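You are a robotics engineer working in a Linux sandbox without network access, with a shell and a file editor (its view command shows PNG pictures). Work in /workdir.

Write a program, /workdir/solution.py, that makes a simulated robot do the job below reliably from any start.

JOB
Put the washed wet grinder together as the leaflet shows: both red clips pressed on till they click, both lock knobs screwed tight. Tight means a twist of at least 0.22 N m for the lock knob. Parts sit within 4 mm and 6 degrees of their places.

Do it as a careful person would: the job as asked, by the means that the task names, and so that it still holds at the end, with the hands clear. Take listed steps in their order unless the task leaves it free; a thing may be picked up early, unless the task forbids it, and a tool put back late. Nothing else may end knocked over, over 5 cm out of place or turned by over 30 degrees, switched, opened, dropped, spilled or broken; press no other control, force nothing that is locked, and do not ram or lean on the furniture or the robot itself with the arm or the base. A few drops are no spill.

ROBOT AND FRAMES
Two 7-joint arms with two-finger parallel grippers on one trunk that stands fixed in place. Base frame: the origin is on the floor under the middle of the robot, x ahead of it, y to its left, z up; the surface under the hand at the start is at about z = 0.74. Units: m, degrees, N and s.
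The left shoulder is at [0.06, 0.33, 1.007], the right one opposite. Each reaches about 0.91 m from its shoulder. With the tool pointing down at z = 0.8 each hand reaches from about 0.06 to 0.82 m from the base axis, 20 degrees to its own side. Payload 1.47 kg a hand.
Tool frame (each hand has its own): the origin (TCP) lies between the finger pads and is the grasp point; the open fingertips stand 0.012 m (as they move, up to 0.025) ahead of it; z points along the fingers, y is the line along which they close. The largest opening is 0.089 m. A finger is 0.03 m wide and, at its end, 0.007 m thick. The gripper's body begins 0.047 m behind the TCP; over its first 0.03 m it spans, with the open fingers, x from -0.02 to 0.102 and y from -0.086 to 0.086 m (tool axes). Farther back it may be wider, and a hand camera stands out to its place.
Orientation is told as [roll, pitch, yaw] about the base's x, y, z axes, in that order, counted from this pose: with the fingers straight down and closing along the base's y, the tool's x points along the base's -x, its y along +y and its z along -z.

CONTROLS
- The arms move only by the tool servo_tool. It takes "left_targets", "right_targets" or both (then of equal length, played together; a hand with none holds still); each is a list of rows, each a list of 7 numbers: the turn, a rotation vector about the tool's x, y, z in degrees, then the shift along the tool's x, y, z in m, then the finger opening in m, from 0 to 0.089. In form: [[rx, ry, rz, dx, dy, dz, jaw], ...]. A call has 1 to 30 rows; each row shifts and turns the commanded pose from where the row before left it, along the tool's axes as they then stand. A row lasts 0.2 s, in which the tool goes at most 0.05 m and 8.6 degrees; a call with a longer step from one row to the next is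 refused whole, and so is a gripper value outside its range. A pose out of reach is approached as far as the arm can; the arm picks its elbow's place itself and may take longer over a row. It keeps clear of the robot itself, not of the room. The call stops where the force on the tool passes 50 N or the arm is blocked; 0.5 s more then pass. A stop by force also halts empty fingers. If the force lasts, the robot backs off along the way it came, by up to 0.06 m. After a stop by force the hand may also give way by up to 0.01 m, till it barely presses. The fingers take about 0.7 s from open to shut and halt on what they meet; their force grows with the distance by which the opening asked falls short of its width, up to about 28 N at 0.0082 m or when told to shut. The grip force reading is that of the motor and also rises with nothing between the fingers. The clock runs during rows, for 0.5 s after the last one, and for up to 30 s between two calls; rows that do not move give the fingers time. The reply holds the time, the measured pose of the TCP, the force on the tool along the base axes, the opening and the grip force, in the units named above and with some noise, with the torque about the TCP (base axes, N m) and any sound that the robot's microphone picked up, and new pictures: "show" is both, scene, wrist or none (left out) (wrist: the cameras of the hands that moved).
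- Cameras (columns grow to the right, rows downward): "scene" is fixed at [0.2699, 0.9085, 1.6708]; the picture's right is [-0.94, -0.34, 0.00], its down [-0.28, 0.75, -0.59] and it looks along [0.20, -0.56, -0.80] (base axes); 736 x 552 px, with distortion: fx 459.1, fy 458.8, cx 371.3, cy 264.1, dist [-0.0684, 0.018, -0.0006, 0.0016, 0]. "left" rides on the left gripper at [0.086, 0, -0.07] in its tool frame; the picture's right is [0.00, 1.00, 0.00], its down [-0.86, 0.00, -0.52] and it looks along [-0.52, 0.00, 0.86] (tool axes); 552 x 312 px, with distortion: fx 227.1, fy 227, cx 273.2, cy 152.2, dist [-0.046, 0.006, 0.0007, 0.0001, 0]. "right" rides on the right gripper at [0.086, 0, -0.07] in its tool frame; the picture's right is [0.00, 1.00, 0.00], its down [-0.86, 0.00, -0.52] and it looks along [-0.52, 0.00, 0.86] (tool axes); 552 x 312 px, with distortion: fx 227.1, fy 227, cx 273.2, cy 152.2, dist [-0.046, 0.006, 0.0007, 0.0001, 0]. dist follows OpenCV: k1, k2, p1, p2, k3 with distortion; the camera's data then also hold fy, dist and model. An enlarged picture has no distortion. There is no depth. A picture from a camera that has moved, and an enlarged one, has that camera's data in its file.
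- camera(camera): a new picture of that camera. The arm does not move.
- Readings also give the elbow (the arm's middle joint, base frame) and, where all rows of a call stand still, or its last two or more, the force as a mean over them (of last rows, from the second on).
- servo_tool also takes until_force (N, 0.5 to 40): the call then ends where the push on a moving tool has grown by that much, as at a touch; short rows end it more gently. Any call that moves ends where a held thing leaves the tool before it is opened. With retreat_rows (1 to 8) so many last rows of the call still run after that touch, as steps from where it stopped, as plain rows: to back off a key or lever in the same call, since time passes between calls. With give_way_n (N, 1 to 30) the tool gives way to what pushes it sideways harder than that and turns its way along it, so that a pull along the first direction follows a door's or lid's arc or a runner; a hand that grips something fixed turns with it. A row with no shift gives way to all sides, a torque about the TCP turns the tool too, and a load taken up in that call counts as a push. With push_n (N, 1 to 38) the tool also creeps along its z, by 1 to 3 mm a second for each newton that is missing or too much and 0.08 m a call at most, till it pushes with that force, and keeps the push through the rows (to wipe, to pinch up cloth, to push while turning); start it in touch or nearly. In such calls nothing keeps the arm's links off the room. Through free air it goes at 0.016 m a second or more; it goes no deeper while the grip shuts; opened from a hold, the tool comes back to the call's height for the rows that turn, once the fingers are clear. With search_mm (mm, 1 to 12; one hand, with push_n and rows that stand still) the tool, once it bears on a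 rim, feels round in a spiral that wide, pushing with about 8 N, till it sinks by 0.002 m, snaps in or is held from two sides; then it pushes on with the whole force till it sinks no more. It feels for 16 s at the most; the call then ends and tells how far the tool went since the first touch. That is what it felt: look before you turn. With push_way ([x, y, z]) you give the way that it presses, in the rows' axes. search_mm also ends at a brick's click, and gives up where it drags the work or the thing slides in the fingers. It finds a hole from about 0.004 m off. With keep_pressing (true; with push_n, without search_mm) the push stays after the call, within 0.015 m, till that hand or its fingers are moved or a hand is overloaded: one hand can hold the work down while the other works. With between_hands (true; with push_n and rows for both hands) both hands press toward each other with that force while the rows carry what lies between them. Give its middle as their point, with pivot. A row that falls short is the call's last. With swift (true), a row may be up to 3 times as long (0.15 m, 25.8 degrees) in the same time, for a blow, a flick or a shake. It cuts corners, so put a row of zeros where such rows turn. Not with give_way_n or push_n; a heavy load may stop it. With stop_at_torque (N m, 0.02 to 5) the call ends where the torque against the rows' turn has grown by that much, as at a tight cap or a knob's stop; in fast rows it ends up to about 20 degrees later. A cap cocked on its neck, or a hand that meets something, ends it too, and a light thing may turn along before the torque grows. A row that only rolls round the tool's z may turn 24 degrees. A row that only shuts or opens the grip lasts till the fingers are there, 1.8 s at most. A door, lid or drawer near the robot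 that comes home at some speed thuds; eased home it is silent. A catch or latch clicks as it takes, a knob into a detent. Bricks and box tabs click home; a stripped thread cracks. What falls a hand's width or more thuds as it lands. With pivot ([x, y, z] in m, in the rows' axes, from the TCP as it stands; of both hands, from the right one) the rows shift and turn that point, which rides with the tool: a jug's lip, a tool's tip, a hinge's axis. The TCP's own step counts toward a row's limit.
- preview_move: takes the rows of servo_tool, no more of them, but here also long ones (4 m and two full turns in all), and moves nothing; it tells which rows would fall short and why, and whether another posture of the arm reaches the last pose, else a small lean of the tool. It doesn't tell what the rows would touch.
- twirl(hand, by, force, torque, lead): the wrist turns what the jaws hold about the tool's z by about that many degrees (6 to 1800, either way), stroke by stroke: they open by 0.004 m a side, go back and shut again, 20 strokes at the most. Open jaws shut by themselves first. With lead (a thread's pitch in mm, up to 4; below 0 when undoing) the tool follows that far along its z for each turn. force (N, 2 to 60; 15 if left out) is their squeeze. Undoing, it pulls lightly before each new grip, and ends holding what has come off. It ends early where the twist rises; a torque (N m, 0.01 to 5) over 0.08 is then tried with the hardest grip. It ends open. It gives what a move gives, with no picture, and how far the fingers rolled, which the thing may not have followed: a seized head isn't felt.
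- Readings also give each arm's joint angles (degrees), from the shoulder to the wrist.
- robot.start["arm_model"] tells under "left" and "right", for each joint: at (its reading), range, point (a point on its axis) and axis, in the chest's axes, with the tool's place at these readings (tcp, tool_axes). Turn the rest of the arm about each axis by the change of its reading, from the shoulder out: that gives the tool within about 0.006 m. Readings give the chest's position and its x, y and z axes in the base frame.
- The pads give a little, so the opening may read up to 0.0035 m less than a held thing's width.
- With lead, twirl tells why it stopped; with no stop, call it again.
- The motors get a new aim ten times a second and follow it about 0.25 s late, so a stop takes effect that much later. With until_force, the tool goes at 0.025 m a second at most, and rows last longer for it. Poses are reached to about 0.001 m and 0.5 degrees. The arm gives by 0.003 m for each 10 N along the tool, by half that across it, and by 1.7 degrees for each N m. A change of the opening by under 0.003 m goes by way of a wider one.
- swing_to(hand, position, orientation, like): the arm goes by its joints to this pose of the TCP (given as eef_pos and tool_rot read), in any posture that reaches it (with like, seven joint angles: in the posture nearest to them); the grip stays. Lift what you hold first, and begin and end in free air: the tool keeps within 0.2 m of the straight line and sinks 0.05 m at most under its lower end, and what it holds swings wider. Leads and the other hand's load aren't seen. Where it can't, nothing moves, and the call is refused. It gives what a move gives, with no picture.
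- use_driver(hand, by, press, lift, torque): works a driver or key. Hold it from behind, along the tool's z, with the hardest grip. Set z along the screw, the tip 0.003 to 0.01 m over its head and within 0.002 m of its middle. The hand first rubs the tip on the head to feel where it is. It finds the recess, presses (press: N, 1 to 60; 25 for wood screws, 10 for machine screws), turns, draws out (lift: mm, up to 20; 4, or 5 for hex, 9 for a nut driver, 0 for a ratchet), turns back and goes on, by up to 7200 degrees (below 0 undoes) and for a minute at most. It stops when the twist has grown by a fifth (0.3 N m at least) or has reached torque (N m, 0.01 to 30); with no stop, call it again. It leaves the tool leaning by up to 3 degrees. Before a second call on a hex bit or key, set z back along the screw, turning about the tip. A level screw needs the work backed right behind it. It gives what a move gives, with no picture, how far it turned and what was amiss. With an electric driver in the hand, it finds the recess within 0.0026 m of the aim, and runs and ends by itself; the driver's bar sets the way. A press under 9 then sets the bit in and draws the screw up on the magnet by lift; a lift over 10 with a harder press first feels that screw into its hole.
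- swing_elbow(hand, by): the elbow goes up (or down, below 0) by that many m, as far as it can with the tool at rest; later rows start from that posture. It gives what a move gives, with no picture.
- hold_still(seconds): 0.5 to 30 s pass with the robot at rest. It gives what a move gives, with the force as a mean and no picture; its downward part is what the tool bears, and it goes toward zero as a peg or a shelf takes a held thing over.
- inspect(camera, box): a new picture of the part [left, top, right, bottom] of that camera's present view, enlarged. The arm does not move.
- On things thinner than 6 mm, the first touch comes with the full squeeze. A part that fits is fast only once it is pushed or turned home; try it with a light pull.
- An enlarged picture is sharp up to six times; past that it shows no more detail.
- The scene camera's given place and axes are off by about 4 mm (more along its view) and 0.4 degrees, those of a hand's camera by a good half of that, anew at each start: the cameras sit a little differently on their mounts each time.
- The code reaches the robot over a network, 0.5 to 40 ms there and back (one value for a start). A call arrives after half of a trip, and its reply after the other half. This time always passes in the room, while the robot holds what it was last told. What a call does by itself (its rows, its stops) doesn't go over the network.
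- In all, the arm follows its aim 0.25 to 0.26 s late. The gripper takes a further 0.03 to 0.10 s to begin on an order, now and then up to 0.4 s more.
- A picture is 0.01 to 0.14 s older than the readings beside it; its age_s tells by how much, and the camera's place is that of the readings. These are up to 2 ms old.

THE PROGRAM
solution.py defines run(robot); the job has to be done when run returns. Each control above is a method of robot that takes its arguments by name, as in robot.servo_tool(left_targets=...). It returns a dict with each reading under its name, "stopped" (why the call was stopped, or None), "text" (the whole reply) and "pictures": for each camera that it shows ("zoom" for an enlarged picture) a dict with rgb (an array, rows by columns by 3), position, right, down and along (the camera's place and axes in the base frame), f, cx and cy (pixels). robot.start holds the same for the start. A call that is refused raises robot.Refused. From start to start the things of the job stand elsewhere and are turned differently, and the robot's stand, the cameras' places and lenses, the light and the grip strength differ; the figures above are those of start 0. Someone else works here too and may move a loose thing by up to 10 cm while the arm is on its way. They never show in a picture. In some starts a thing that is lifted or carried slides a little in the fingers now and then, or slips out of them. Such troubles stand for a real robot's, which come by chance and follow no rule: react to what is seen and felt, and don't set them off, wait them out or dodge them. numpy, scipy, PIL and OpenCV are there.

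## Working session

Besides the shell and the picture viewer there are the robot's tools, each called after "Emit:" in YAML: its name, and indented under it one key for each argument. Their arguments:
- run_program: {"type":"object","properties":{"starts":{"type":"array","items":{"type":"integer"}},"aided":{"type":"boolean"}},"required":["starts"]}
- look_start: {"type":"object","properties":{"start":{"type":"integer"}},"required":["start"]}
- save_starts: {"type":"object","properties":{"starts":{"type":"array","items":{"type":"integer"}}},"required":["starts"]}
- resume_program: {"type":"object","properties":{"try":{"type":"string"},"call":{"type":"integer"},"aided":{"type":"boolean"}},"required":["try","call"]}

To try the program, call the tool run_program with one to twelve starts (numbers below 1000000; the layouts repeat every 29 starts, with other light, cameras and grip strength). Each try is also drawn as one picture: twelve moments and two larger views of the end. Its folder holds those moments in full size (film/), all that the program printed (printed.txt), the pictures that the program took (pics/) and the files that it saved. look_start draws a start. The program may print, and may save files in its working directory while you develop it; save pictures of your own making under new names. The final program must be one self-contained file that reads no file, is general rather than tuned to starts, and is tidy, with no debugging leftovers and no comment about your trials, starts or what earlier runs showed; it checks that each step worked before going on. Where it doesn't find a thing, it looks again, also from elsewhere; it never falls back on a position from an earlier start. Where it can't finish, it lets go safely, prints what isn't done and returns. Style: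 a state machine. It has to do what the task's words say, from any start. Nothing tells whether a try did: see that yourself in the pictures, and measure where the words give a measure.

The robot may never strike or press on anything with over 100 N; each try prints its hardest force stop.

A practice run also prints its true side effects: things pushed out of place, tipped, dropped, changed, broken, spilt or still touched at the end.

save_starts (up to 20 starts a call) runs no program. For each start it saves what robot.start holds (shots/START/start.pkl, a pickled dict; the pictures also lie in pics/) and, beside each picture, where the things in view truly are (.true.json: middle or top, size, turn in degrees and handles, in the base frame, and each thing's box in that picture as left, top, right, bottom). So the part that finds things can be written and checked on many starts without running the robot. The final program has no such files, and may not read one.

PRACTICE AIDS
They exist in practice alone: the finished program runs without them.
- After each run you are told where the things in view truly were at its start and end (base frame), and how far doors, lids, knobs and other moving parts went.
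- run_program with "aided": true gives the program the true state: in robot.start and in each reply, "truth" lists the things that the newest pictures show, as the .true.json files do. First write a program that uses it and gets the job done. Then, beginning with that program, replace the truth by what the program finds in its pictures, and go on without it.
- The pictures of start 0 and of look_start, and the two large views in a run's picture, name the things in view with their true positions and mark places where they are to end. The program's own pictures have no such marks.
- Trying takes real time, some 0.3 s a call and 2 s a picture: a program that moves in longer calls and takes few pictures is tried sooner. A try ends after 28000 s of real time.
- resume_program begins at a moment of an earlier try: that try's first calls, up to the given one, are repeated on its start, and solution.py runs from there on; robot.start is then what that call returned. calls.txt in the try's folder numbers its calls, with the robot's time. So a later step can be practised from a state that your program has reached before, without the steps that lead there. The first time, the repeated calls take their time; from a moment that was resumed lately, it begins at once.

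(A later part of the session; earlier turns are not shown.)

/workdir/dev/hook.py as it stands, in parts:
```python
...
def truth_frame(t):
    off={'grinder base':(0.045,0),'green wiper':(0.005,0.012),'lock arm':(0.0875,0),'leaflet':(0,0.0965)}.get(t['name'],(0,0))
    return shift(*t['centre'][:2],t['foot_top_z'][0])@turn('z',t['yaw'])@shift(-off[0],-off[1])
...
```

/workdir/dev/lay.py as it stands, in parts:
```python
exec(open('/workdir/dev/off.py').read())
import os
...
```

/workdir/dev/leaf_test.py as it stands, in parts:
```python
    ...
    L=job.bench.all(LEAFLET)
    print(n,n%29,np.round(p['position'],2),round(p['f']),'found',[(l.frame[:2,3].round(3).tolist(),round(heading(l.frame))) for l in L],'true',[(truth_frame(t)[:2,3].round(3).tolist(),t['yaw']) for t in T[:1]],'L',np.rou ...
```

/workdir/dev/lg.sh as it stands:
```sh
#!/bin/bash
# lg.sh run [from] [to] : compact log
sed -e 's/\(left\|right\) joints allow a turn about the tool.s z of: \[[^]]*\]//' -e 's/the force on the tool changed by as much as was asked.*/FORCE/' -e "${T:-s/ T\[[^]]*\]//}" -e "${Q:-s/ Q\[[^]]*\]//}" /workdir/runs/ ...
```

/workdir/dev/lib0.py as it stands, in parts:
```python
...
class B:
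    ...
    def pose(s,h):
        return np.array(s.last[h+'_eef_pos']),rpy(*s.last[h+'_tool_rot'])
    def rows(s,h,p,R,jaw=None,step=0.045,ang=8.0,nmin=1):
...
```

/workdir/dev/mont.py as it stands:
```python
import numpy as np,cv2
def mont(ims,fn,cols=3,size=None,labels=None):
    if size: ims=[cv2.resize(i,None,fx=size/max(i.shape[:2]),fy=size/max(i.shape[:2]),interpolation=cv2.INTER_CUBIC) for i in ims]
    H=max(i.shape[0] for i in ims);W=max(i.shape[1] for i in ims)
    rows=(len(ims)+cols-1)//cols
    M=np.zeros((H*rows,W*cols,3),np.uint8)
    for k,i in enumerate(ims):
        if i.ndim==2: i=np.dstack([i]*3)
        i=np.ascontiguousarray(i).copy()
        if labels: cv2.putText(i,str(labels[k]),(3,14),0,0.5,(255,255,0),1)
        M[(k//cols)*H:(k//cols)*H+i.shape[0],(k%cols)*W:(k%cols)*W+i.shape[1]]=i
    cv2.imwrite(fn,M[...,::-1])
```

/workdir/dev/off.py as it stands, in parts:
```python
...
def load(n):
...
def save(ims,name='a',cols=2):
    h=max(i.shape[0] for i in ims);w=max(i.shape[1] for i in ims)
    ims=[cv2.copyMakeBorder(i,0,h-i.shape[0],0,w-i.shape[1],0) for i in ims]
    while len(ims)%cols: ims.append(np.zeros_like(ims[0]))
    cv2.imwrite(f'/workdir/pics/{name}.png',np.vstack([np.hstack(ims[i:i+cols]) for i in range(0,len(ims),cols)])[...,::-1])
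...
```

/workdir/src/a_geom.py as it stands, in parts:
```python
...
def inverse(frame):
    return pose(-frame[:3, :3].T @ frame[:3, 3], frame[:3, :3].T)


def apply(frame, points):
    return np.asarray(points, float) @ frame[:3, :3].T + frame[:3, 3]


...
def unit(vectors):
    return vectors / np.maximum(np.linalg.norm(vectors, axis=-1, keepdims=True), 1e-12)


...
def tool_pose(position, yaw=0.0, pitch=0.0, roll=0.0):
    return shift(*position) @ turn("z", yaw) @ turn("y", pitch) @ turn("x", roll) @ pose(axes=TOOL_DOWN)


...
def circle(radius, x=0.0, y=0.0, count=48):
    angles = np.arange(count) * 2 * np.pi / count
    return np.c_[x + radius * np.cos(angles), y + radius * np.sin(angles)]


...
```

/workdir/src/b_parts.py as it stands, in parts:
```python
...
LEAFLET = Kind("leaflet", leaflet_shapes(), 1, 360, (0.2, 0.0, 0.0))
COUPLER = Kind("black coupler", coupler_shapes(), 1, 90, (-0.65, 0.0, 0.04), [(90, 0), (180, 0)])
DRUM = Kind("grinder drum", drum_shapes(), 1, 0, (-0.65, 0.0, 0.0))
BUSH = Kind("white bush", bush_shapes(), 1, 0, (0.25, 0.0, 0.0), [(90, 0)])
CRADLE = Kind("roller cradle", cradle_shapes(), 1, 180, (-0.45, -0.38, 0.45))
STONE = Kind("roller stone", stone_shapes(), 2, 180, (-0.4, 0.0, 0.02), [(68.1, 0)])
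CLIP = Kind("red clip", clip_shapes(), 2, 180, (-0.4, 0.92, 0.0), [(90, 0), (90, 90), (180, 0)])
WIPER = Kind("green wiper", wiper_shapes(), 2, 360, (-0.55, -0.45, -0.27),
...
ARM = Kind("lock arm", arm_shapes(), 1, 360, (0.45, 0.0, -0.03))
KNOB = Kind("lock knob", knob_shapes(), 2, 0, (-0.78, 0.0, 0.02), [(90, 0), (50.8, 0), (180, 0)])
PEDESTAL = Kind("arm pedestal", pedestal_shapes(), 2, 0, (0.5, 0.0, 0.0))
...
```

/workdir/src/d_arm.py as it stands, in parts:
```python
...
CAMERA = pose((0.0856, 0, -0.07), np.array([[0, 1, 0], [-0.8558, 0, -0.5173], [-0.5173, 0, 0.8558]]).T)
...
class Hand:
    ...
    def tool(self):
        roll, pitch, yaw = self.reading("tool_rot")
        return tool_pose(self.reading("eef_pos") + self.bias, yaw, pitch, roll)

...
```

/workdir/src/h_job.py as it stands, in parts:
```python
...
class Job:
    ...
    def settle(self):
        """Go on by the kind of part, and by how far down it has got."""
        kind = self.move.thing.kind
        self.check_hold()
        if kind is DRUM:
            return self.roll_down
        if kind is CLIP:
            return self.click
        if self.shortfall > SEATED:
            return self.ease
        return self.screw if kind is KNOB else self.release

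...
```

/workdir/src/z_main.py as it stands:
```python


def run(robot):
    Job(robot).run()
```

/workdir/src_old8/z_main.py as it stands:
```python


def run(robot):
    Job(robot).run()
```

```bash
cd /workdir; export OMP_NUM_THREADS=1 OPENBLAS_NUM_THREADS=1; sed -i "s/lambda e,r,h,t:f\"{R2(1)}/lambda e,r,h,t,*a:f\"{R2(1)}/" dev/hook.py; cat > dev/ins_stats.py <<'E'
exec(open('/workdir/dev/off.py').read())
import os
rows=[]
for d in sorted(glob.glob('/workdir/runs/0[23]*/z.pkl')):
    run=d.split('/')[3]
    if run<'024': continue
    try: ST,V=pickle.load(open(d,'rb'))
    except Exception: continue
    L=ST.get('list',[])
    for i,S in enumerate(L[:-2]):
        if S['state']!='settle' or L[i-1]['state']!='insert': continue
        m=S['move'];side=m['hand'];h=S['hands'][side=='right'];r=S['reply']
        roll,pitch,yaw=r[side+'_tool_rot'];tool=tool_pose(r[side+'_eef_pos']+h['bias'],yaw,pitch,roll)
        th=S['things'][m['thing']][1];off=inverse(m['target'])@tool@th['in_hand']
        nxt=L[i+1]['state'];ok=nxt in('release','screw','roll_down') or (nxt=='click' and L[i+2]['state']=='release')
        cam=apply(inverse(m['target'])@tool@CAMERA,[0,0,0])
        rows.append((m['kind'],run,i,side[0],ok,off[:3,3]*1000,cam*1000,L[i+2]['state']))
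pickle.dump(rows,open('/tmp/ins.pkl','wb'))
ims=[]
for k in ('red clip','green wiper','lock arm','lock knob','roller stone','black coupler','white bush','roller cradle'):
    im=np.full((400,400,3),255,np.uint8);R=[r for r in rows if r[0]==k]
    for g in range(-4,5): cv2.line(im,(200+g*50,0),(200+g*50,400),(220,220,220) if g else (0,0,0));cv2.line(im,(0,200+g*50),(400,200+g*50),(220,220,220) if g else (0,0,0))
    for r in R:
        x,y=r[5][:2]
        if k in('lock knob','white bush','black coupler'): a=unit(r[6][:2]);x,y=x*a[0]+y*a[1],-x*a[1]+y*a[0]
        cv2.circle(im,(int(200+50*x),int(200-50*y)),4,(0,150,0) if r[4] else (255,0,0),-1 if r[6][0]<0 else 1)
    cv2.putText(im,f'{k} {sum(not r[4] for r in R)}/{len(R)}',(5,20),0,0.6,(0,0,200),2);ims.append(im)
save(ims,cols=4)
for r in rows:
    if r[0]=='red clip' and not r[4]: print(r[1:4],np.round(r[5],1),np.round(r[6]))
E
python dev/ins_stats.py
```

```text
('029_start4', 81, 'l') [-0.9 -0.1  2.3] [ 89.  -0. 100.]
('029_start4', 87, 'l') [-1.5 -0.5  2.1] [ 88.   0. 101.]
('029_start4', 93, 'l') [0.5 0.4 2.8] [ 91.   0. 101.]
('029_start4', 99, 'l') [-0.7  1.3  2.4] [ 89.   1. 101.]
('029_start4', 105, 'l') [-1.4 -0.5  2.3] [ 88.  -1. 101.]
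('029_start4', 111, 'l') [-3.  -0.   2.5] [ 87.   0. 101.]
('029_start4', 128, 'r') [-0.9 -1.3  3.8] [ 86.  -1. 106.]
('029_start4', 134, 'r') [-1.8 -0.3  3.6] [ 84.   0. 107.]
('029_start4', 140, 'r') [ 0.4 -0.4  4.1] [ 86.  -0. 107.]
('029_start4', 146, 'r') [-0.4  0.   4. ] [ 86.   1. 107.]
('029_start4', 152, 'r') [-0.3 -0.1  3.7] [ 86.   0. 107.]
('029_start4', 158, 'r') [-2.1 -1.1  3.6] [ 84.  -0. 107.]
('029_start4', 177, 'r') [-0.1 -0.2  4. ] [-82.   2. 105.]
('029_start4', 183, 'r') [ 1.4 -0.5  4.2] [-80.   2. 105.]
('029_start4', 189, 'r') [-1.1  0.9  3.8] [-83.   3. 105.]
('029_start4', 195, 'r') [-0.2 -1.4  4.6] [-82.  -0. 106.]
('029_start4', 201, 'r') [-0.1  0.4  4.1] [-82.   2. 105.]
('029_start4', 207, 'r') [ 1.5 -0.3  4.6] [-80.   1. 106.]
('030_start20', 88, 'l') [0.2 0.7 3.5] [107.   2.  87.]
('030_start21', 96, 'l') [ 0.4 -0.5  2.4] [-91.  -2. 101.]
('031_start67', 97, 'l') [1.1 1.  3.9] [86. -1. 99.]
('031_start67', 103, 'l') [0.2 0.4 4. ] [86. -1. 99.]
('031_start68', 70, 'l') [ 0.3 -0.5  3.8] [-106.   -0.   86.]
('031_start69', 89, 'l') [ 0.8 -0.3  3.4] [-118.   -0.   67.]
('031_start71', 89, 'l') [0.5 0.1 3.2] [-88.   0. 101.]
('031_start71', 95, 'l') [ 1.2 -1.3  3.5] [-88.  -2. 101.]
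('031_start71', 101, 'l') [-0.3 -0.   3.2] [-90.  -0. 101.]
('031_start71', 107, 'l') [-0.4 -1.2  3.1] [-89.  -2. 101.]
('031_start71', 113, 'l') [1.  1.5 3. ] [-88.   1. 101.]
```

View /workdir/pics/a.png

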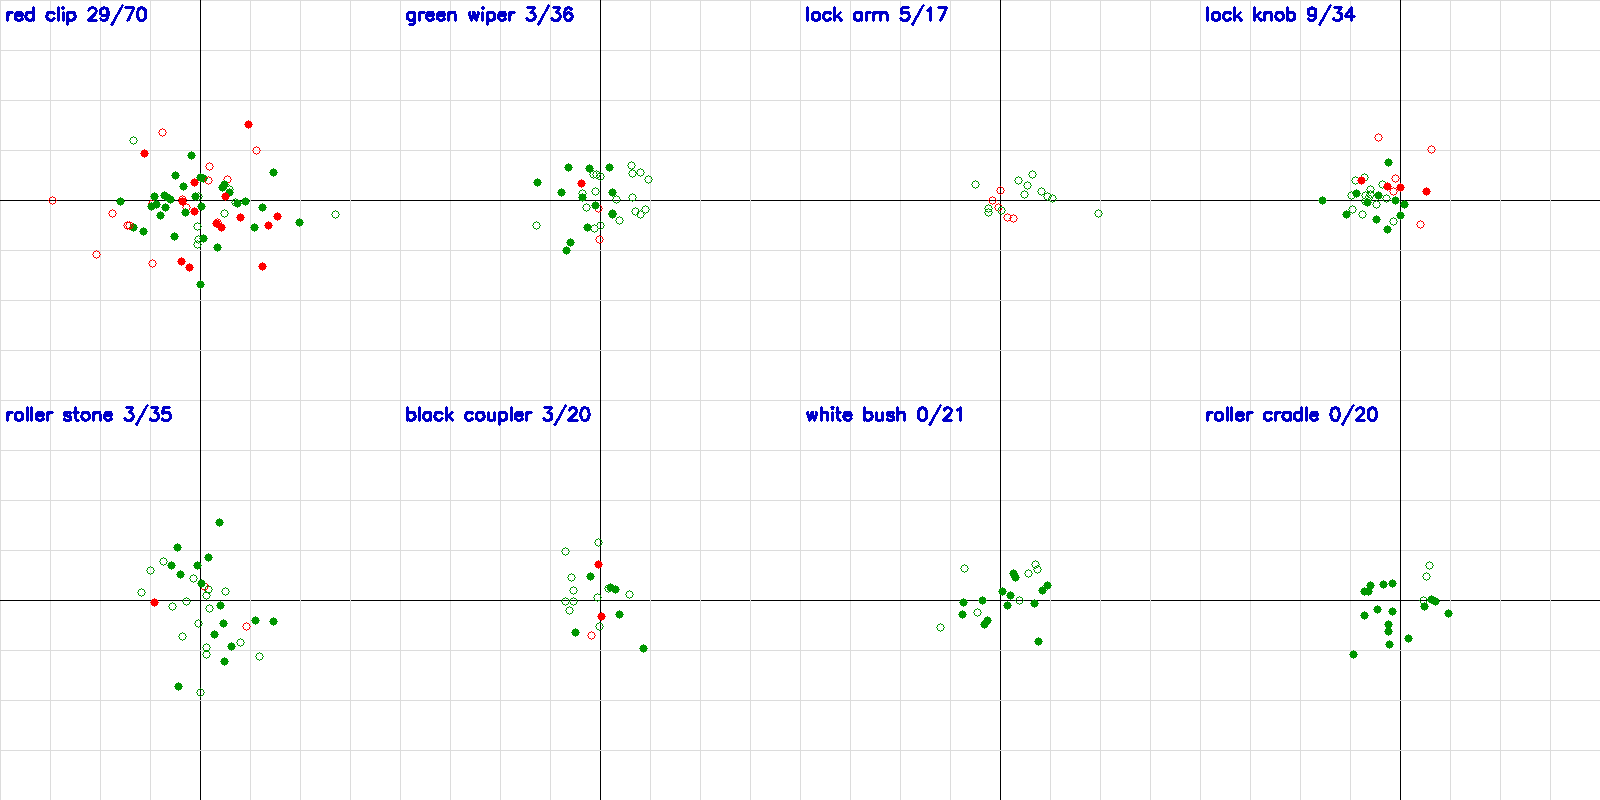

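```bash
cd /workdir; n=$(grep -n "== recover" runs/031_start45/log.txt | head -1 | cut -d: -f1); Q="s/xxx//" W=230 dev/lg.sh 031_start45 $((n-12)) $((n+6)); grep -E "PLAN.*clip" runs/031_start45/log.txt; echo; n=$(grep -n "== search" runs/031_start95/log.txt | head -1 | cut -d: -f1); W=200 dev/lg.sh 031_start95 $((n-7)) $((n+16)) | grep -v servo; grep -E "PLAN.*clip" runs/031_start95/log.txt;  echo; n=$(grep -n "== ease" runs/031_start50/log.txt | head -1 | cut -d: -f1); W=260 dev/lg.sh 031_start50 $((n-16)) $((n+36)) | grep -v "n1  p"
```

```text
 PLAN 0s red clip right cost 5.2 pitch 24  from [243.9 240.6 -0.0] h39.3 l0.0 to [448.0 310.1 172.3] h91.1 l0.2
== approach #83 n398 real 723 cpu 32
  399 t484 servo l n13  p[326.9 547.5 359.2] F[-1.1 0.1 0.1] w34.3 g0 Q[-9.9 -28.0 -21.7 119.5 -10.2 86.7 -28.5] 
  400 t485 swing l n0 {'by': 0.15} p[327.6 547.7 359.2] F[-0.6 -0.7 0.1] w34.3 g0 Q[-27.6 -25.7 -8.7 119.6 -4.0 85.8 -35.0] left hand out of reach, approached as far as the arm can: row 1
  401 t486 servo r n1  p[331.0 -379.3 401.3] F[0.7 -0.5 0.0] w45.1 g0 Q[-1.6 -36.8 -5.3 120.4 -3.1 96.4 -6.1] 
  402 t490 servo r n19  p[234.3 231.2 125.0] F[0.7 -0.4 0.0] w45.1 g0 Q[42.0 23.7 36.0 114.7 -50.9 35.4 74.1] right hand out of reach, approached as far as the arm can: row 19 (row 19: the arm would meet the other arm; short by 0.
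  403 t491 swing r n0 {'by': 0.15} p[234.5 231.2 125.3] F[0.1 -1.0 1.0] w45.1 g0 Q[52.1 21.2 24.7 115.4 -44.5 32.3 70.3] right hand out of reach, approached as far as the arm can: row 1
  404 t492 servo r n1  p[234.5 231.1 124.1] F[-0.5 -0.6 0.2] w45.1 g0 Q[52.1 21.3 24.6 115.4 -44.7 32.2 70.4] right hand out of reach, approached as far as the arm can: row 1 (row 1: the arm would meet the other arm; short by 0.00
  405 t493 servo r n1  p[234.5 231.2 124.2] F[0.0 -0.6 -1.0] w45.1 g0 Q[52.1 21.3 24.6 115.4 -44.7 32.2 70.4] 
 sight_closely 0.0s red clip 0.81 q0.81 m1.0 s1.00 [243.8 240.9 0.0] h38.2 l0.0 
  407 t495 servo r n14 {'until_force': 7} p[235.8 232.3 105.1] F[0.0 -0.2 -0.2] w45.1 g0 Q[96.6 23.1 -22.6 118.0 -15.5 22.1 51.4] right hand out of reach, approached as far as the arm can: row 5 (row 5: the arm would meet the othe
!! SETBACK the arm fell short
== recover #84 n407 real 738 cpu 33
  408 t496 servo r n3  p[235.7 232.3 105.3] F[-0.5 0.4 -0.2] w45.1 g0 Q[96.6 23.0 -22.6 118.0 -15.5 22.1 51.4] 
  409 t497 servo r n1  p[235.7 232.3 105.2] F[-0.1 0.7 -0.8] w45.1 g0 Q[96.6 23.0 -22.6 118.0 -15.5 22.1 51.4] 
  410 t498 servo r n5 {'until_force': 10} p[235.7 232.3 105.2] F[0.3 0.0 -0.1] w45.1 g0 Q[96.6 23.0 -22.6 118.0 -15.5 22.1 51.4] right hand out of reach, approached as far as the arm can: row 1 (row 1: the arm would meet the other
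  411 t500 servo r n5  p[236.9 232.5 159.8] F[-0.5 -1.1 -0.2] w45.1 g0 Q[124.1 24.4 -51.4 116.2 8.2 28.9 33.0] 
== search #85 n411 real 742 cpu 33
  412 t501 swing r n0 {'by': 0.15} p[236.9 232.6 159.5] F[-0.4 0.0 -0.3] w45.1 g0 Q[117.8 21.7 -44.5 116.3 0.7 28.7 38.2] right hand out of reach, approached as far as the arm can: row 1
 PLAN 1s red clip left cost 2.0 pitch 0  from [252.4 -21.5 -0.0] h82.6 l0.0 to [451.6 151.0 172.9] h91.2 l0.2
 PLAN 0s red clip right cost 5.2 pitch 24  from [243.9 240.6 -0.0] h39.3 l0.0 to [448.0 310.1 172.3] h91.1 l0.2
 PLAN 0s red clip left cost 6.1 pitch 12  from [244.4 240.5 -0.0] h38.3 l0.0 to [448.0 310.1 172.3] h-88.9 l0.2

 sight_closely 0.0s red clip 0.88 q0.88 m0.3 s1.00 [401.1 122.2 -0.0] h-15.1 l0.0 
 sight_closely 0.1s red clip -0.18 q0.02 m3.5 s1.00 [398.4 122.3 -0.0] h-7.1 l0.0 
== search #81 n370 real 692 cpu 42
 sight_closely 0.0s red clip 0.69 q0.69 m0.6 s1.00 [446.4 77.0 -0.0] h91.7 l0.0 
 sight_closely 0.0s red clip 0.81 q0.81 m0.7 s1.00 [414.2 202.0 -0.0] h171.1 l0.0 
 scan 0.6s []

    grinder base 1.00 [599.3 279.3 0.5] h-90.0 l0.0 
    drum lid 0.88 [734.7 528.9 -0.0] h-1.3 l0.0 
    red clip 0.69 [446.4 77.0 -0.0] h91.7 l0.0 
    green wiper 0.71 [399.9 804.0 -0.0] h-141.3 l0.0 
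    green wiper 0.72 [625.0 767.0 -0.0] h150.5 l0.0 
    lock arm 0.78 [821.2 -149.8 -0.0] h-173.6 l0.0 
    lock knob 0.61 [488.1 -261.9 -0.0] h4.1 l0.0 
    lock knob 0.60 [610.3 -329.6 -0.0] h4.3 l0.0 
    leaflet 1.00 [870.3 308.8 -0.0] h-90.5 l0.0 
 PLAN 1s red clip left cost 2.8 pitch 0  from [401.5 122.0 -0.0] h-15.3 l0.0 to [599.1 201.0 173.6] h-90.2 l0.1
 PLAN 1s red clip left cost 2.8 pitch 0  from [414.4 202.1 0.0] h170.7 l0.0 to [599.1 201.0 173.6] h89.8 l0.1
 PLAN 2s red clip right cost 5.4 pitch 0 RELAY from [446.4 77.0 -0.0] h91.7 l0.0 to [412.0 -29.6 0.0] h45.0 l0.0
 PLAN 0s red clip left cost 2.0 pitch 0  from [411.4 -28.9 0.0] h44.8 l0.0 to [600.3 359.2 172.9] h89.2 l0.1

 measure_slide 0.1s [0.79 0.82 0.82] slide [-0.6 0.1 0.8][-0.1 0.1 -0.1] at [499.8 233.4 319.9] h-89.9 l3.7 
  563 t674 servo r n10 {'until_force': 7} p[499.7 127.0 298.1] F[1.0 -0.6 -1.2] w39.8 g26 
== align #136 n563 real 1059 cpu 44
 measure_slide 0.0s [0.83 0.83 0.83] slide [0.0 -0.0 0.0][0.0 -0.0 0.0] at [499.7 230.4 270.7] h-90.0 l0.5 
 measure_support 0.1s [0.76 0.78] [498.8 230.2 -0.5] h-90.0 l0.0 
== insert #137 n568 real 1064 cpu 45
  569 t676 servo r n2 {'until_force': 7} p[499.0 126.2 289.6] F[-0.7 0.0 -1.2] w39.8 g27 
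  570 t677 servo r n2 {'until_force': 7} p[498.8 126.7 284.3] F[-1.2 0.7 0.2] w39.8 g26 
  571 t678 servo r n2 {'until_force': 7} p[499.4 126.3 279.8] F[0.8 -0.6 -1.2] w39.8 g27 
  572 t680 servo r n22 {'until_force': 6} p[498.7 126.4 275.5] F[0.2 0.1 -0.6] w39.8 g27 stopped in row 5 (right hand): FORCE
 shortfall 26.5
== settle #138 n573 real 1074 cpu 45
== ease #139 n573 real 1074 cpu 45
 measure_slide 0.0s [0.85 0.85 0.85] slide [0.0 -0.0 0.0][0.0 0.0 -0.0] at [498.5 230.1 247.8] h-90.0 l0.5 
  576 t684 servo r n10 {'push_n': 8, 'push_way': [0.0069812602979615525, 0.0034905663505110304, 0.9999695385116513], 'give_way_n': 2} p[498.3 127.0 271.1] F[-1.4 -0.4 4.9] w39.8 g27 
 measure_slide 0.0s [0.49 0.87 0.87] slide [-0.2 0.1 -2.6][0.3 -1.5 -0.1] at [498.0 229.4 236.8] h-89.8 l3.8 
  579 t687 servo r n10 {'push_n': 8, 'push_way': [0.043619387365336, 0.0017436672000270754, 0.9990466999447866], 'search_mm': 4} p[498.1 126.3 265.3] F[-0.2 0.6 -0.6] w39.8 g27 the right tool went since the first touch: [-0.0007, -0.0003, -0.0057] | stopped in
 measure_slide 0.0s [0.34 0.83 0.83] slide [0.3 0.0 -5.9][0.4 -3.5 0.0] at [496.5 228.4 225.2] h-89.1 l7.6 
 shortfall 17.3
== retry #140 n581 real 1098 cpu 45
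  582 t689 servo r n5 {'until_force': 15} p[498.9 127.4 286.3] F[1.1 0.7 -1.5] w39.8 g27 
== carry #141 n582 real 1102 cpu 45
  583 t691 servo r n4  p[499.9 124.4 340.1] F[-0.1 1.1 -1.6] w39.8 g27 
 measure_slide 0.0s [0.81 0.82 0.82] slide [0.0 0.0 0.0][-0.0 -0.0 -0.0] at [499.5 230.1 313.5] h-89.9 l0.6 
  589 t694 servo r n9 {'until_force': 7} p[499.2 124.4 296.9] F[0.7 0.0 -1.6] w39.8 g27 
== align #142 n589 real 1112 cpu 45
 measure_slide 0.0s [0.83 0.84 0.84] slide [0.0 0.0 0.0][-0.0 -0.0 0.0] at [498.6 230.6 269.8] h-89.9 l0.6 
 measure_support 0.1s [0.8 0.8] [498.9 230.0 -0.5] h-90.0 l0.0 
== insert #143 n594 real 1118 cpu 45
  595 t697 servo r n2 {'until_force': 7} p[499.0 123.2 289.7] F[0.2 0.1 -0.6] w39.8 g27 
  596 t698 servo r n2 {'until_force': 7} p[499.5 122.4 284.1] F[-0.7 -1.6 0.1] w39.8 g27 
  597 t699 servo r n2 {'until_force': 7} p[499.1 123.6 278.8] F[-0.6 -0.6 -0.8] w39.8 g27 
  598 t703 servo r n22 {'until_force': 6} p[498.9 121.9 249.3] F[1.0 -0.1 0.2] w39.8 g26 stopped in row 18 (right hand): FORCE
 shortfall 1.0
== settle #144 n599 real 1133 cpu 45
== release #145 n599 real 1133 cpu 45
  601 t706 servo r n5 {'until_force': 10} p[498.1 122.9 270.2] F[0.3 0.9 -0.3] w48.6 g0 
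  602 t708 servo r n4  p[498.0 122.2 299.2] F[0.5 -0.4 -0.4] w48.6 g0 
 left at [498.7 228.2 222.8] h-90.2 l0.6 off [2.0 -0.3 1.2][0.2 0.1 -0.1]
== verify #146 n602 real 1137 cpu 45
```

```bash
cd /workdir; ls; ls src dev; wc -l src/*; diff -r src src_old8 && echo same; grep -n "PROBES" src/*
```

```text
dev
pics
runs
shots
solution.py
src
src_old1
src_old2
src_old3
src_old4
src_old5
src_old6
src_old7
src_old8
start0
dev:
ba0.py
build.py
cal0_left.npy
cal0_right.npy
collect.py
det.py
detsum.py
dims.py
dims2.py
gaps.py
grip_test.py
hook.py
ins_stats.py
lay.py
lay22.pkl
layouts.pkl
leaf_test.py
lg.sh
lib0.py
mock.py
mont.py
mount0.pkl
mounts.pkl
off.py
pick_test.py
plan_test.py
right_test.py
shelf_test.py
slips.py
start_test.py
sub.py
sum.sh
tumble.py
why.py

src:
a_geom.py
b_parts.py
c_vision.py
d_arm.py
e_bench.py
f_steps.py
g_eyes.py
h_job.py
z_main.py
   194 src/a_geom.py
   261 src/b_parts.py
   390 src/c_vision.py
   316 src/d_arm.py
   535 src/e_bench.py
    30 src/f_steps.py
   335 src/g_eyes.py
   461 src/h_job.py
     4 src/z_main.py
  2526 total
same
src/h_job.py:7:PROBES = np.array([(0, 0, 0), (-1, 0, 0), (1, 0, 0), (0, 1, 0), (0, -1, 0), (-2, 0, 0)]) * MM
src/h_job.py:263:        goal = shift(*apply(turn("z", heading(self.landing)), PROBES[self.tries])) @ self.landing
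src/h_job.py:297:        if self.tries + 1 == len(PROBES):
```

```bash
cd /workdir; cat dev/build.py; cat dev/hook.py; cat dev/sum.sh; cat dev/lg.sh
```

```text
"""build.py [--aided] [--resume RUN IDX] [--stop EXPR] [--extra FILE]"""
import sys,glob,pickle,base64,zlib,os
a=sys.argv[1:]
src=''.join(open(f).read() for f in sorted(glob.glob('/workdir/src/[a-y]_*.py')))
if '--final' in a:
    open('/workdir/solution.py','w').write(src+open('/workdir/src/z_main.py').read());sys.exit()
lay={}
if '--aided' in a:
    if not os.path.exists('/workdir/dev/layouts.pkl'):
        exec(open('/workdir/dev/off.py').read())
        pickle.dump({n:[(t.kind.name,t.frame.round(4).tolist()) for t in load(n)[1]] for n in range(15)},open('/workdir/dev/layouts.pkl','wb'))
    lay=pickle.load(open('/workdir/dev/layouts.pkl','rb'))
res=''
if '--resume' in a:
    run,idx=a[a.index('--resume')+1:][:2]
    ST,V=pickle.load(open(glob.glob(f'/workdir/runs/{run}/z.pkl')[0],'rb'));S=ST['list'][int(idx)]
    res=base64.b64encode(zlib.compress(pickle.dumps((ST['start'],S)))).decode();print('resume at call',S['n'],S['state'])
stop='lambda job,name:'+a[a.index('--stop')+1] if '--stop' in a else 'None'
extra=open(a[a.index('--extra')+1]).read() if '--extra' in a else ''
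open('/workdir/solution.py','w').write(src+open('/workdir/dev/hook.py').read()+f'\nLAYOUTS={lay!r}\nRESUME={res!r}\nSTOP={stop}\n'+extra)


# ======================================================= DEV HOOK
import pickle, time, base64, zlib, traceback
KINDS={k.name:k for k in (BASE,LEAFLET,COUPLER,DRUM,BUSH,CRADLE,STONE,CLIP,WIPER,LID,ARM,KNOB,PEDESTAL)}
LOG=open('log.txt','w');N=[0];VIEWS=[];TRUTH=[];STATES={}
def log(*a): print(*a,file=LOG,flush=True)
def f3(v,k=1000): return '['+' '.join(f'{x*k:.1f}' for x in v)+']'
def fp(F): return f3(F[:3,3]-[0,0,TABLE])+' h%.1f l%.1f'%(heading(F),lean(F))
def fd(F): return f3(F[:3,3])+f3(np.degrees(rotation_vector(F)),1)
def truth_frame(t):
    off={'grinder base':(0.045,0),'green wiper':(0.005,0.012),'lock arm':(0.0875,0),'leaflet':(0,0.0965)}.get(t['name'],(0,0))
    return shift(*t['centre'][:2],t['foot_top_z'][0])@turn('z',t['yaw'])@shift(-off[0],-off[1])
_call=Rig.call
def call(self,control,**a):
    N[0]+=1
    r=_call(self,control,**a)
    if r.get('truth'): TRUTH[:]=r['truth']+[t for t in TRUTH if not any(u['name']==t['name'] and np.linalg.norm(np.subtract(u['centre'],t['centre']))<(0.02 if KINDS.get(t['name'],BASE).count>1 else 9) for u in r['truth'])]
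    side=a.get('hand') or ('left' if 'left_targets' in a else 'right' if 'right_targets' in a else None)
    if side:
        h=self.left if side=='left' else self.right
        opt={k:v for k,v in a.items() if not k.endswith('targets') and k!='hand'}
        n=len(a.get(side+'_targets',[]))
        snd=[l for l in r['text'].split('\n') if not l.startswith(('left_','right_','clock','chest')) and 'joints allow a turn' not in l]
        log(f"  {N[0]} t{r.get('clock',0):.0f} {control[:5]} {side[0]} n{n} {opt or ''} p{f3(h.tool[:3,3]-[0,0,TABLE])} F{f3(h.force,1)} T{f3(h.reading('wrist_torque'),100)} w{h.width*1000:.1f} g{h.reading('gripper_force'):.0f} Q{f3(h.reading('joint angles'),1)} {' | '.join(snd)[:400]}")
    return r
Rig.call=call
_as_view=Hand.as_view
def as_view(self,pic):
    v=_as_view(self,pic)
    if N[0]:
        VIEWS.append(dict(n=N[0],side=self.side,pic={**{k:pic[k] for k in pic if k!='rgb'},'rgb':cv2.imencode('.jpg',pic['rgb'],[cv2.IMWRITE_JPEG_QUALITY,93,cv2.IMWRITE_JPEG_SAMPLING_FACTOR,cv2.IMWRITE_JPEG_SAMPLING_FACTOR_444])[1]},mount=self.mount.copy(),width=self.width,truth=list(TRUTH)))
    return v
Hand.as_view=as_view
def snapshot(job,state):
    b=job.bench;mv=job.move;ix=lambda t:b.things.index(t) if t in b.things else None;sx=lambda s:None if s is None else SEATS.index(s)
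    return dict(n=N[0],state=state.__name__,things=[(t.kind.name,dict(frame=t.frame,score=t.score,in_hand=t.in_hand,upset=t.upset,seat=sx(t.seat)),ix(t.support)) for t in b.things],places=b.places,
        hands=[dict(mount=h.mount.copy(),command=h.command,bias=h.bias,jaw=h.jaw,calibrated=h.calibrated,load=ix(h.load)) for h in job.rig.hands],
        seat=sx(job.seat),upright=job.eyes.all_upright,
        job={k:v for k,v in job.__dict__.items() if k not in('rig','bench','eyes','planner','move','seat','views')},sounds=list(job.rig.sounds),failed=[(h.side,f) for h,f in job.planner.failed],
        move=mv and dict(cost=mv.cost,hand=mv.hand.side,thing=ix(mv.thing),kind=mv.thing.kind.name,frame=mv.thing.frame,grip=mv.grip.__dict__,opening=mv.opening,target=mv.target,origin=mv.origin),
        reply={k:v for k,v in job.rig.reply.items() if k not in('pictures','truth','arm_model')})
def restore(job,S):
    b=job.bench;b.things=[]
    for name,d,_ in S['things']:
        t=Thing(KINDS[name],None);t.__dict__.update(d);b.things.append(t)
        if t.seat is not None: t.seat=SEATS[t.seat]
    for t,(_,_,i) in zip(b.things,S['things']): t.support=None if i is None else b.things[i]
    b.places=S['places'];H={'left':job.rig.left,'right':job.rig.right}
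    for h,d in zip(job.rig.hands,S['hands']):
        h.mount[:]=d['mount'];h.bias=d['bias'];h.command=d['command'];h.jaw=d['jaw'];h.calibrated=d['calibrated'];h.load=None if d['load'] is None else b.things[d['load']]
    job.rig.sounds=S['sounds'];job.planner.failed=[(H[s],f) for s,f in S['failed']]
    m=S['move']
    if 'upright' in S:
        job.__dict__.update(S['job']);job.seat=None if S['seat'] is None else SEATS[S['seat']];job.eyes.all_upright=S['upright']
    else:
        for t in b.things:
            if t.support: t.seat=min((s for s in SEATS if s.kind is t.kind),key=lambda s:distance(t.support.frame@s.frame,t.frame))
        if m: m={**m,'grip':dict(frame=m['grip'],width=m['handle']['width'],depth=KINDS[m['kind']].high[2]-m['handle']['lowest'],cost=0)}
    if m:
        job.move=Move(m['cost'],H[m['hand']],Thing(KINDS[m['kind']],m['frame']) if m['thing'] is None else b.things[m['thing']],Grip(**m['grip']),m['opening'],m['target']);job.move.origin=m['origin']
    job.rig.reply={**job.rig.reply,**S['reply']};N[0]=S['n']
    return getattr(job,S['state'])
def wrap_log(cls,name,after):
    if not hasattr(cls,name): return
    f=getattr(cls,name)
    def g(self,*a,**k):
        t0=time.process_time();r=f(self,*a,**k)
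        try: log(f' {name} {time.process_time()-t0:.1f}s',after(self,r,*a))
        except Exception as e: log(' logfail',name,e)
        return r
    setattr(cls,name,g)
def vs_truth(thing):
    T=[t for t in TRUTH if t['name']==thing.kind.name]
    if not T: return ''
    t=min(T,key=lambda t:np.linalg.norm(t['centre']-thing.middle))
    return f"true {fp(truth_frame(t))} tilt{t['tilt']}"
RATE=[];LASTIN={}
_quality=Match.quality
def quality(self,*a):
    q=_quality(self,*a);RATE.append(q);return q
Match.quality=quality
def R2(n=12):
    r=np.round(RATE[-n:],2);RATE.clear();return r
def things_log(b):
    return ''.join(f"\n    {t.kind.name} {t.score:.2f} {fp(t.frame)} {vs_truth(t)}" for t in b.things if t.kind is not PEDESTAL and not t.support)+f" missing {[k.name for k in b.missing()]}"
wrap_log(Eyes,'calibrate',lambda e,r,h:f"{h.calibrated} {R2()} mount {fd(h.mount)} base {fp(e.bench.one(BASE).frame)} {vs_truth(e.bench.one(BASE))}")
wrap_log(Eyes,'refit',lambda e,r:things_log(e.bench))
wrap_log(Eyes,'scan',lambda e,r,h,v:(R2(),[k.name for k in e.bench.missing()])[1])
wrap_log(Eyes,'place_leaflet',lambda e,r,v:(R2(),[f'{fp(t.frame)} {vs_truth(t)}' for t in e.bench.all(LEAFLET)])[1])
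wrap_log(Eyes,'tell_rest',lambda e,r,t,v:(R2(),f'{t.kind.name} views {len(v)} {t.score:.2f} {fp(t.frame)} z{f3(t.frame[:3,2],1)} up{f3(t.frame[2,:3],1)} {vs_truth(t)}')[1])
wrap_log(Eyes,'sight_closely',lambda e,r,h,k,f,s,*a:(R2(),r and f"{k.name} {r.score:.2f} q{r.quality:.2f} m{r.misfit:.1f} s{r.share:.2f} {fp(r.frame)} {vs_truth(Thing(k,r.frame))}")[1])
def _grip(e,r,h,t,g):
    LASTIN[0]=t.in_hand;return f"{fp(t.frame)} {vs_truth(t)}"
wrap_log(Eyes,'measure_grip',_grip)
def _slide(e,r,h):
    t=h.load;old=h.tool@LASTIN.get(0,t.in_hand);new=h.tool@t.in_hand;LASTIN[0]=t.in_hand
    return f"{R2(7)} slide {fd(inverse(old)@new)} at {fp(new)} {vs_truth(Thing(t.kind,new))}"
wrap_log(Eyes,'measure_slide',_slide)
_perches=perches
def perches(views,kind,starts,screens):
    r=_perches(views,kind,starts,screens);log('  perches',[f'{fp(f)} e{evidence(kind,f,views,screens):.0f} a{agreement(kind,f,views,screens):.2f}' for f in starts[1:]+sorted(r,key=lambda f:-evidence(kind,f,views,screens))[:3]]);return r
wrap_log(Eyes,'measure_support',lambda e,r,h,s,v:f"{R2(4)} {fp(r)} {vs_truth(s)}")
wrap_log(Eyes,'measure_fitted',lambda e,r,h,t,*a:f"{R2(1)} {r is not None and fp(r)} {vs_truth(t)}")
wrap_log(Eyes,'find_again',lambda e,r,t,g,v:f'{R2(6)} {t.kind.name} {fp(t.frame)} views {len(v)}')
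def aided_survey(job):
    b=job.bench
    b.things+=[Thing(KINDS[n],np.array(F)) for n,F in LAYOUTS[min(LAYOUTS,key=lambda k:layout_gap(job,k))]]
    return job.calibrate
def layout_gap(job,k):
    return sum(min([np.linalg.norm(np.array(F)[:2,3]-truth_frame(t)[:2,3]) for n,F in LAYOUTS[k] if n==t['name']]+[1]) for t in job.rig.robot.start['truth'] if t['name'] in KINDS)
def run(robot):
    if RESUME:
        start,S=pickle.loads(zlib.decompress(base64.b64decode(RESUME)))
        class Proxy:
            def __getattr__(s,k): return start if k=='start' else getattr(robot,k)
        job=Job(Proxy());state=restore(job,S)
    else:
        start={**robot.start,'pictures':{s:{**robot.start['pictures'][s],'rgb':np.zeros(robot.start['pictures'][s]['rgb'].shape,np.uint8)} for s in('left','right','scene')}}
        job=Job(robot);state=job.survey
    STATES['start']=start;t00=time.time()
    def logged(state):
        def inner():
            try: return state()
            except Setback as e: log('!! SETBACK',e);raise
            except Exception: log('!! ERROR',traceback.format_exc());raise
        inner.__name__=state.__name__;return inner
    try:
        while state:
            name=state.__name__;STATES.setdefault('list',[]).append(snapshot(job,state))
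            if STOP and STOP(job,name): break
            t0=time.process_time();log(f'== {name} #{len(STATES["list"])-1} n{N[0]} real {time.time()-t00:.0f} cpu {t0:.0f}')
            state=aided_survey(job) if name=='survey' and LAYOUTS else job.attempt(logged(state))
            mv=job.move
            if name=='choose' and mv: log(f" PLAN {time.process_time()-t0:.0f}s {mv.thing.kind.name} {mv.hand.side} cost {mv.cost:.1f} pitch {180-lean(mv.origin@mv.grip.frame):.0f} {'RELAY' if job.seat is None else ''} from {fp(mv.thing.frame)} to {fp(mv.target)}")
            if name in('insert','ease','click','screw') and mv and mv.hand.load: log(f" shortfall {job.shortfall*1000:.1f}")
            if name=='release': log(f" left at {fp(mv.thing.frame)} off {fd(inverse(mv.target)@mv.thing.frame)}")
            if name=='search': log(things_log(job.bench))
    except Exception:
        log(traceback.format_exc());print(traceback.format_exc()[-600:])
    print('open seats',len(job.open_seats),'calls',N[0],'real',round(time.time()-t00),'cpu',round(time.process_time()))
    pickle.dump((STATES,VIEWS),open('z.pkl','wb'))
#!/bin/bash
# sum.sh run : one block per part
grep -E "PLAN|SETBACK|ERROR|Error|measure_|shortfall|left at|heard|twirl|calibrate .*s " /workdir/runs/$1/log.txt | sed -e 's/ T\[[^]]*\]//' -e 's/ Q\[[^]]*\]//' -e 's/ [0-9.]*s / /' -e 's/measure_//' -e 's/ l0.0 tilt/ t/' -e 's/ l0.0//g' | cut -c1-${W:-170}
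#!/bin/bash
# lg.sh run [from] [to] : compact log
sed -e 's/\(left\|right\) joints allow a turn about the tool.s z of: \[[^]]*\]//' -e 's/the force on the tool changed by as much as was asked.*/FORCE/' -e "${T:-s/ T\[[^]]*\]//}" -e "${Q:-s/ Q\[[^]]*\]//}" /workdir/runs/$1/log.txt | sed -n "${2:-1},${3:-\$}p" | cut -c1-${W:-220}
```

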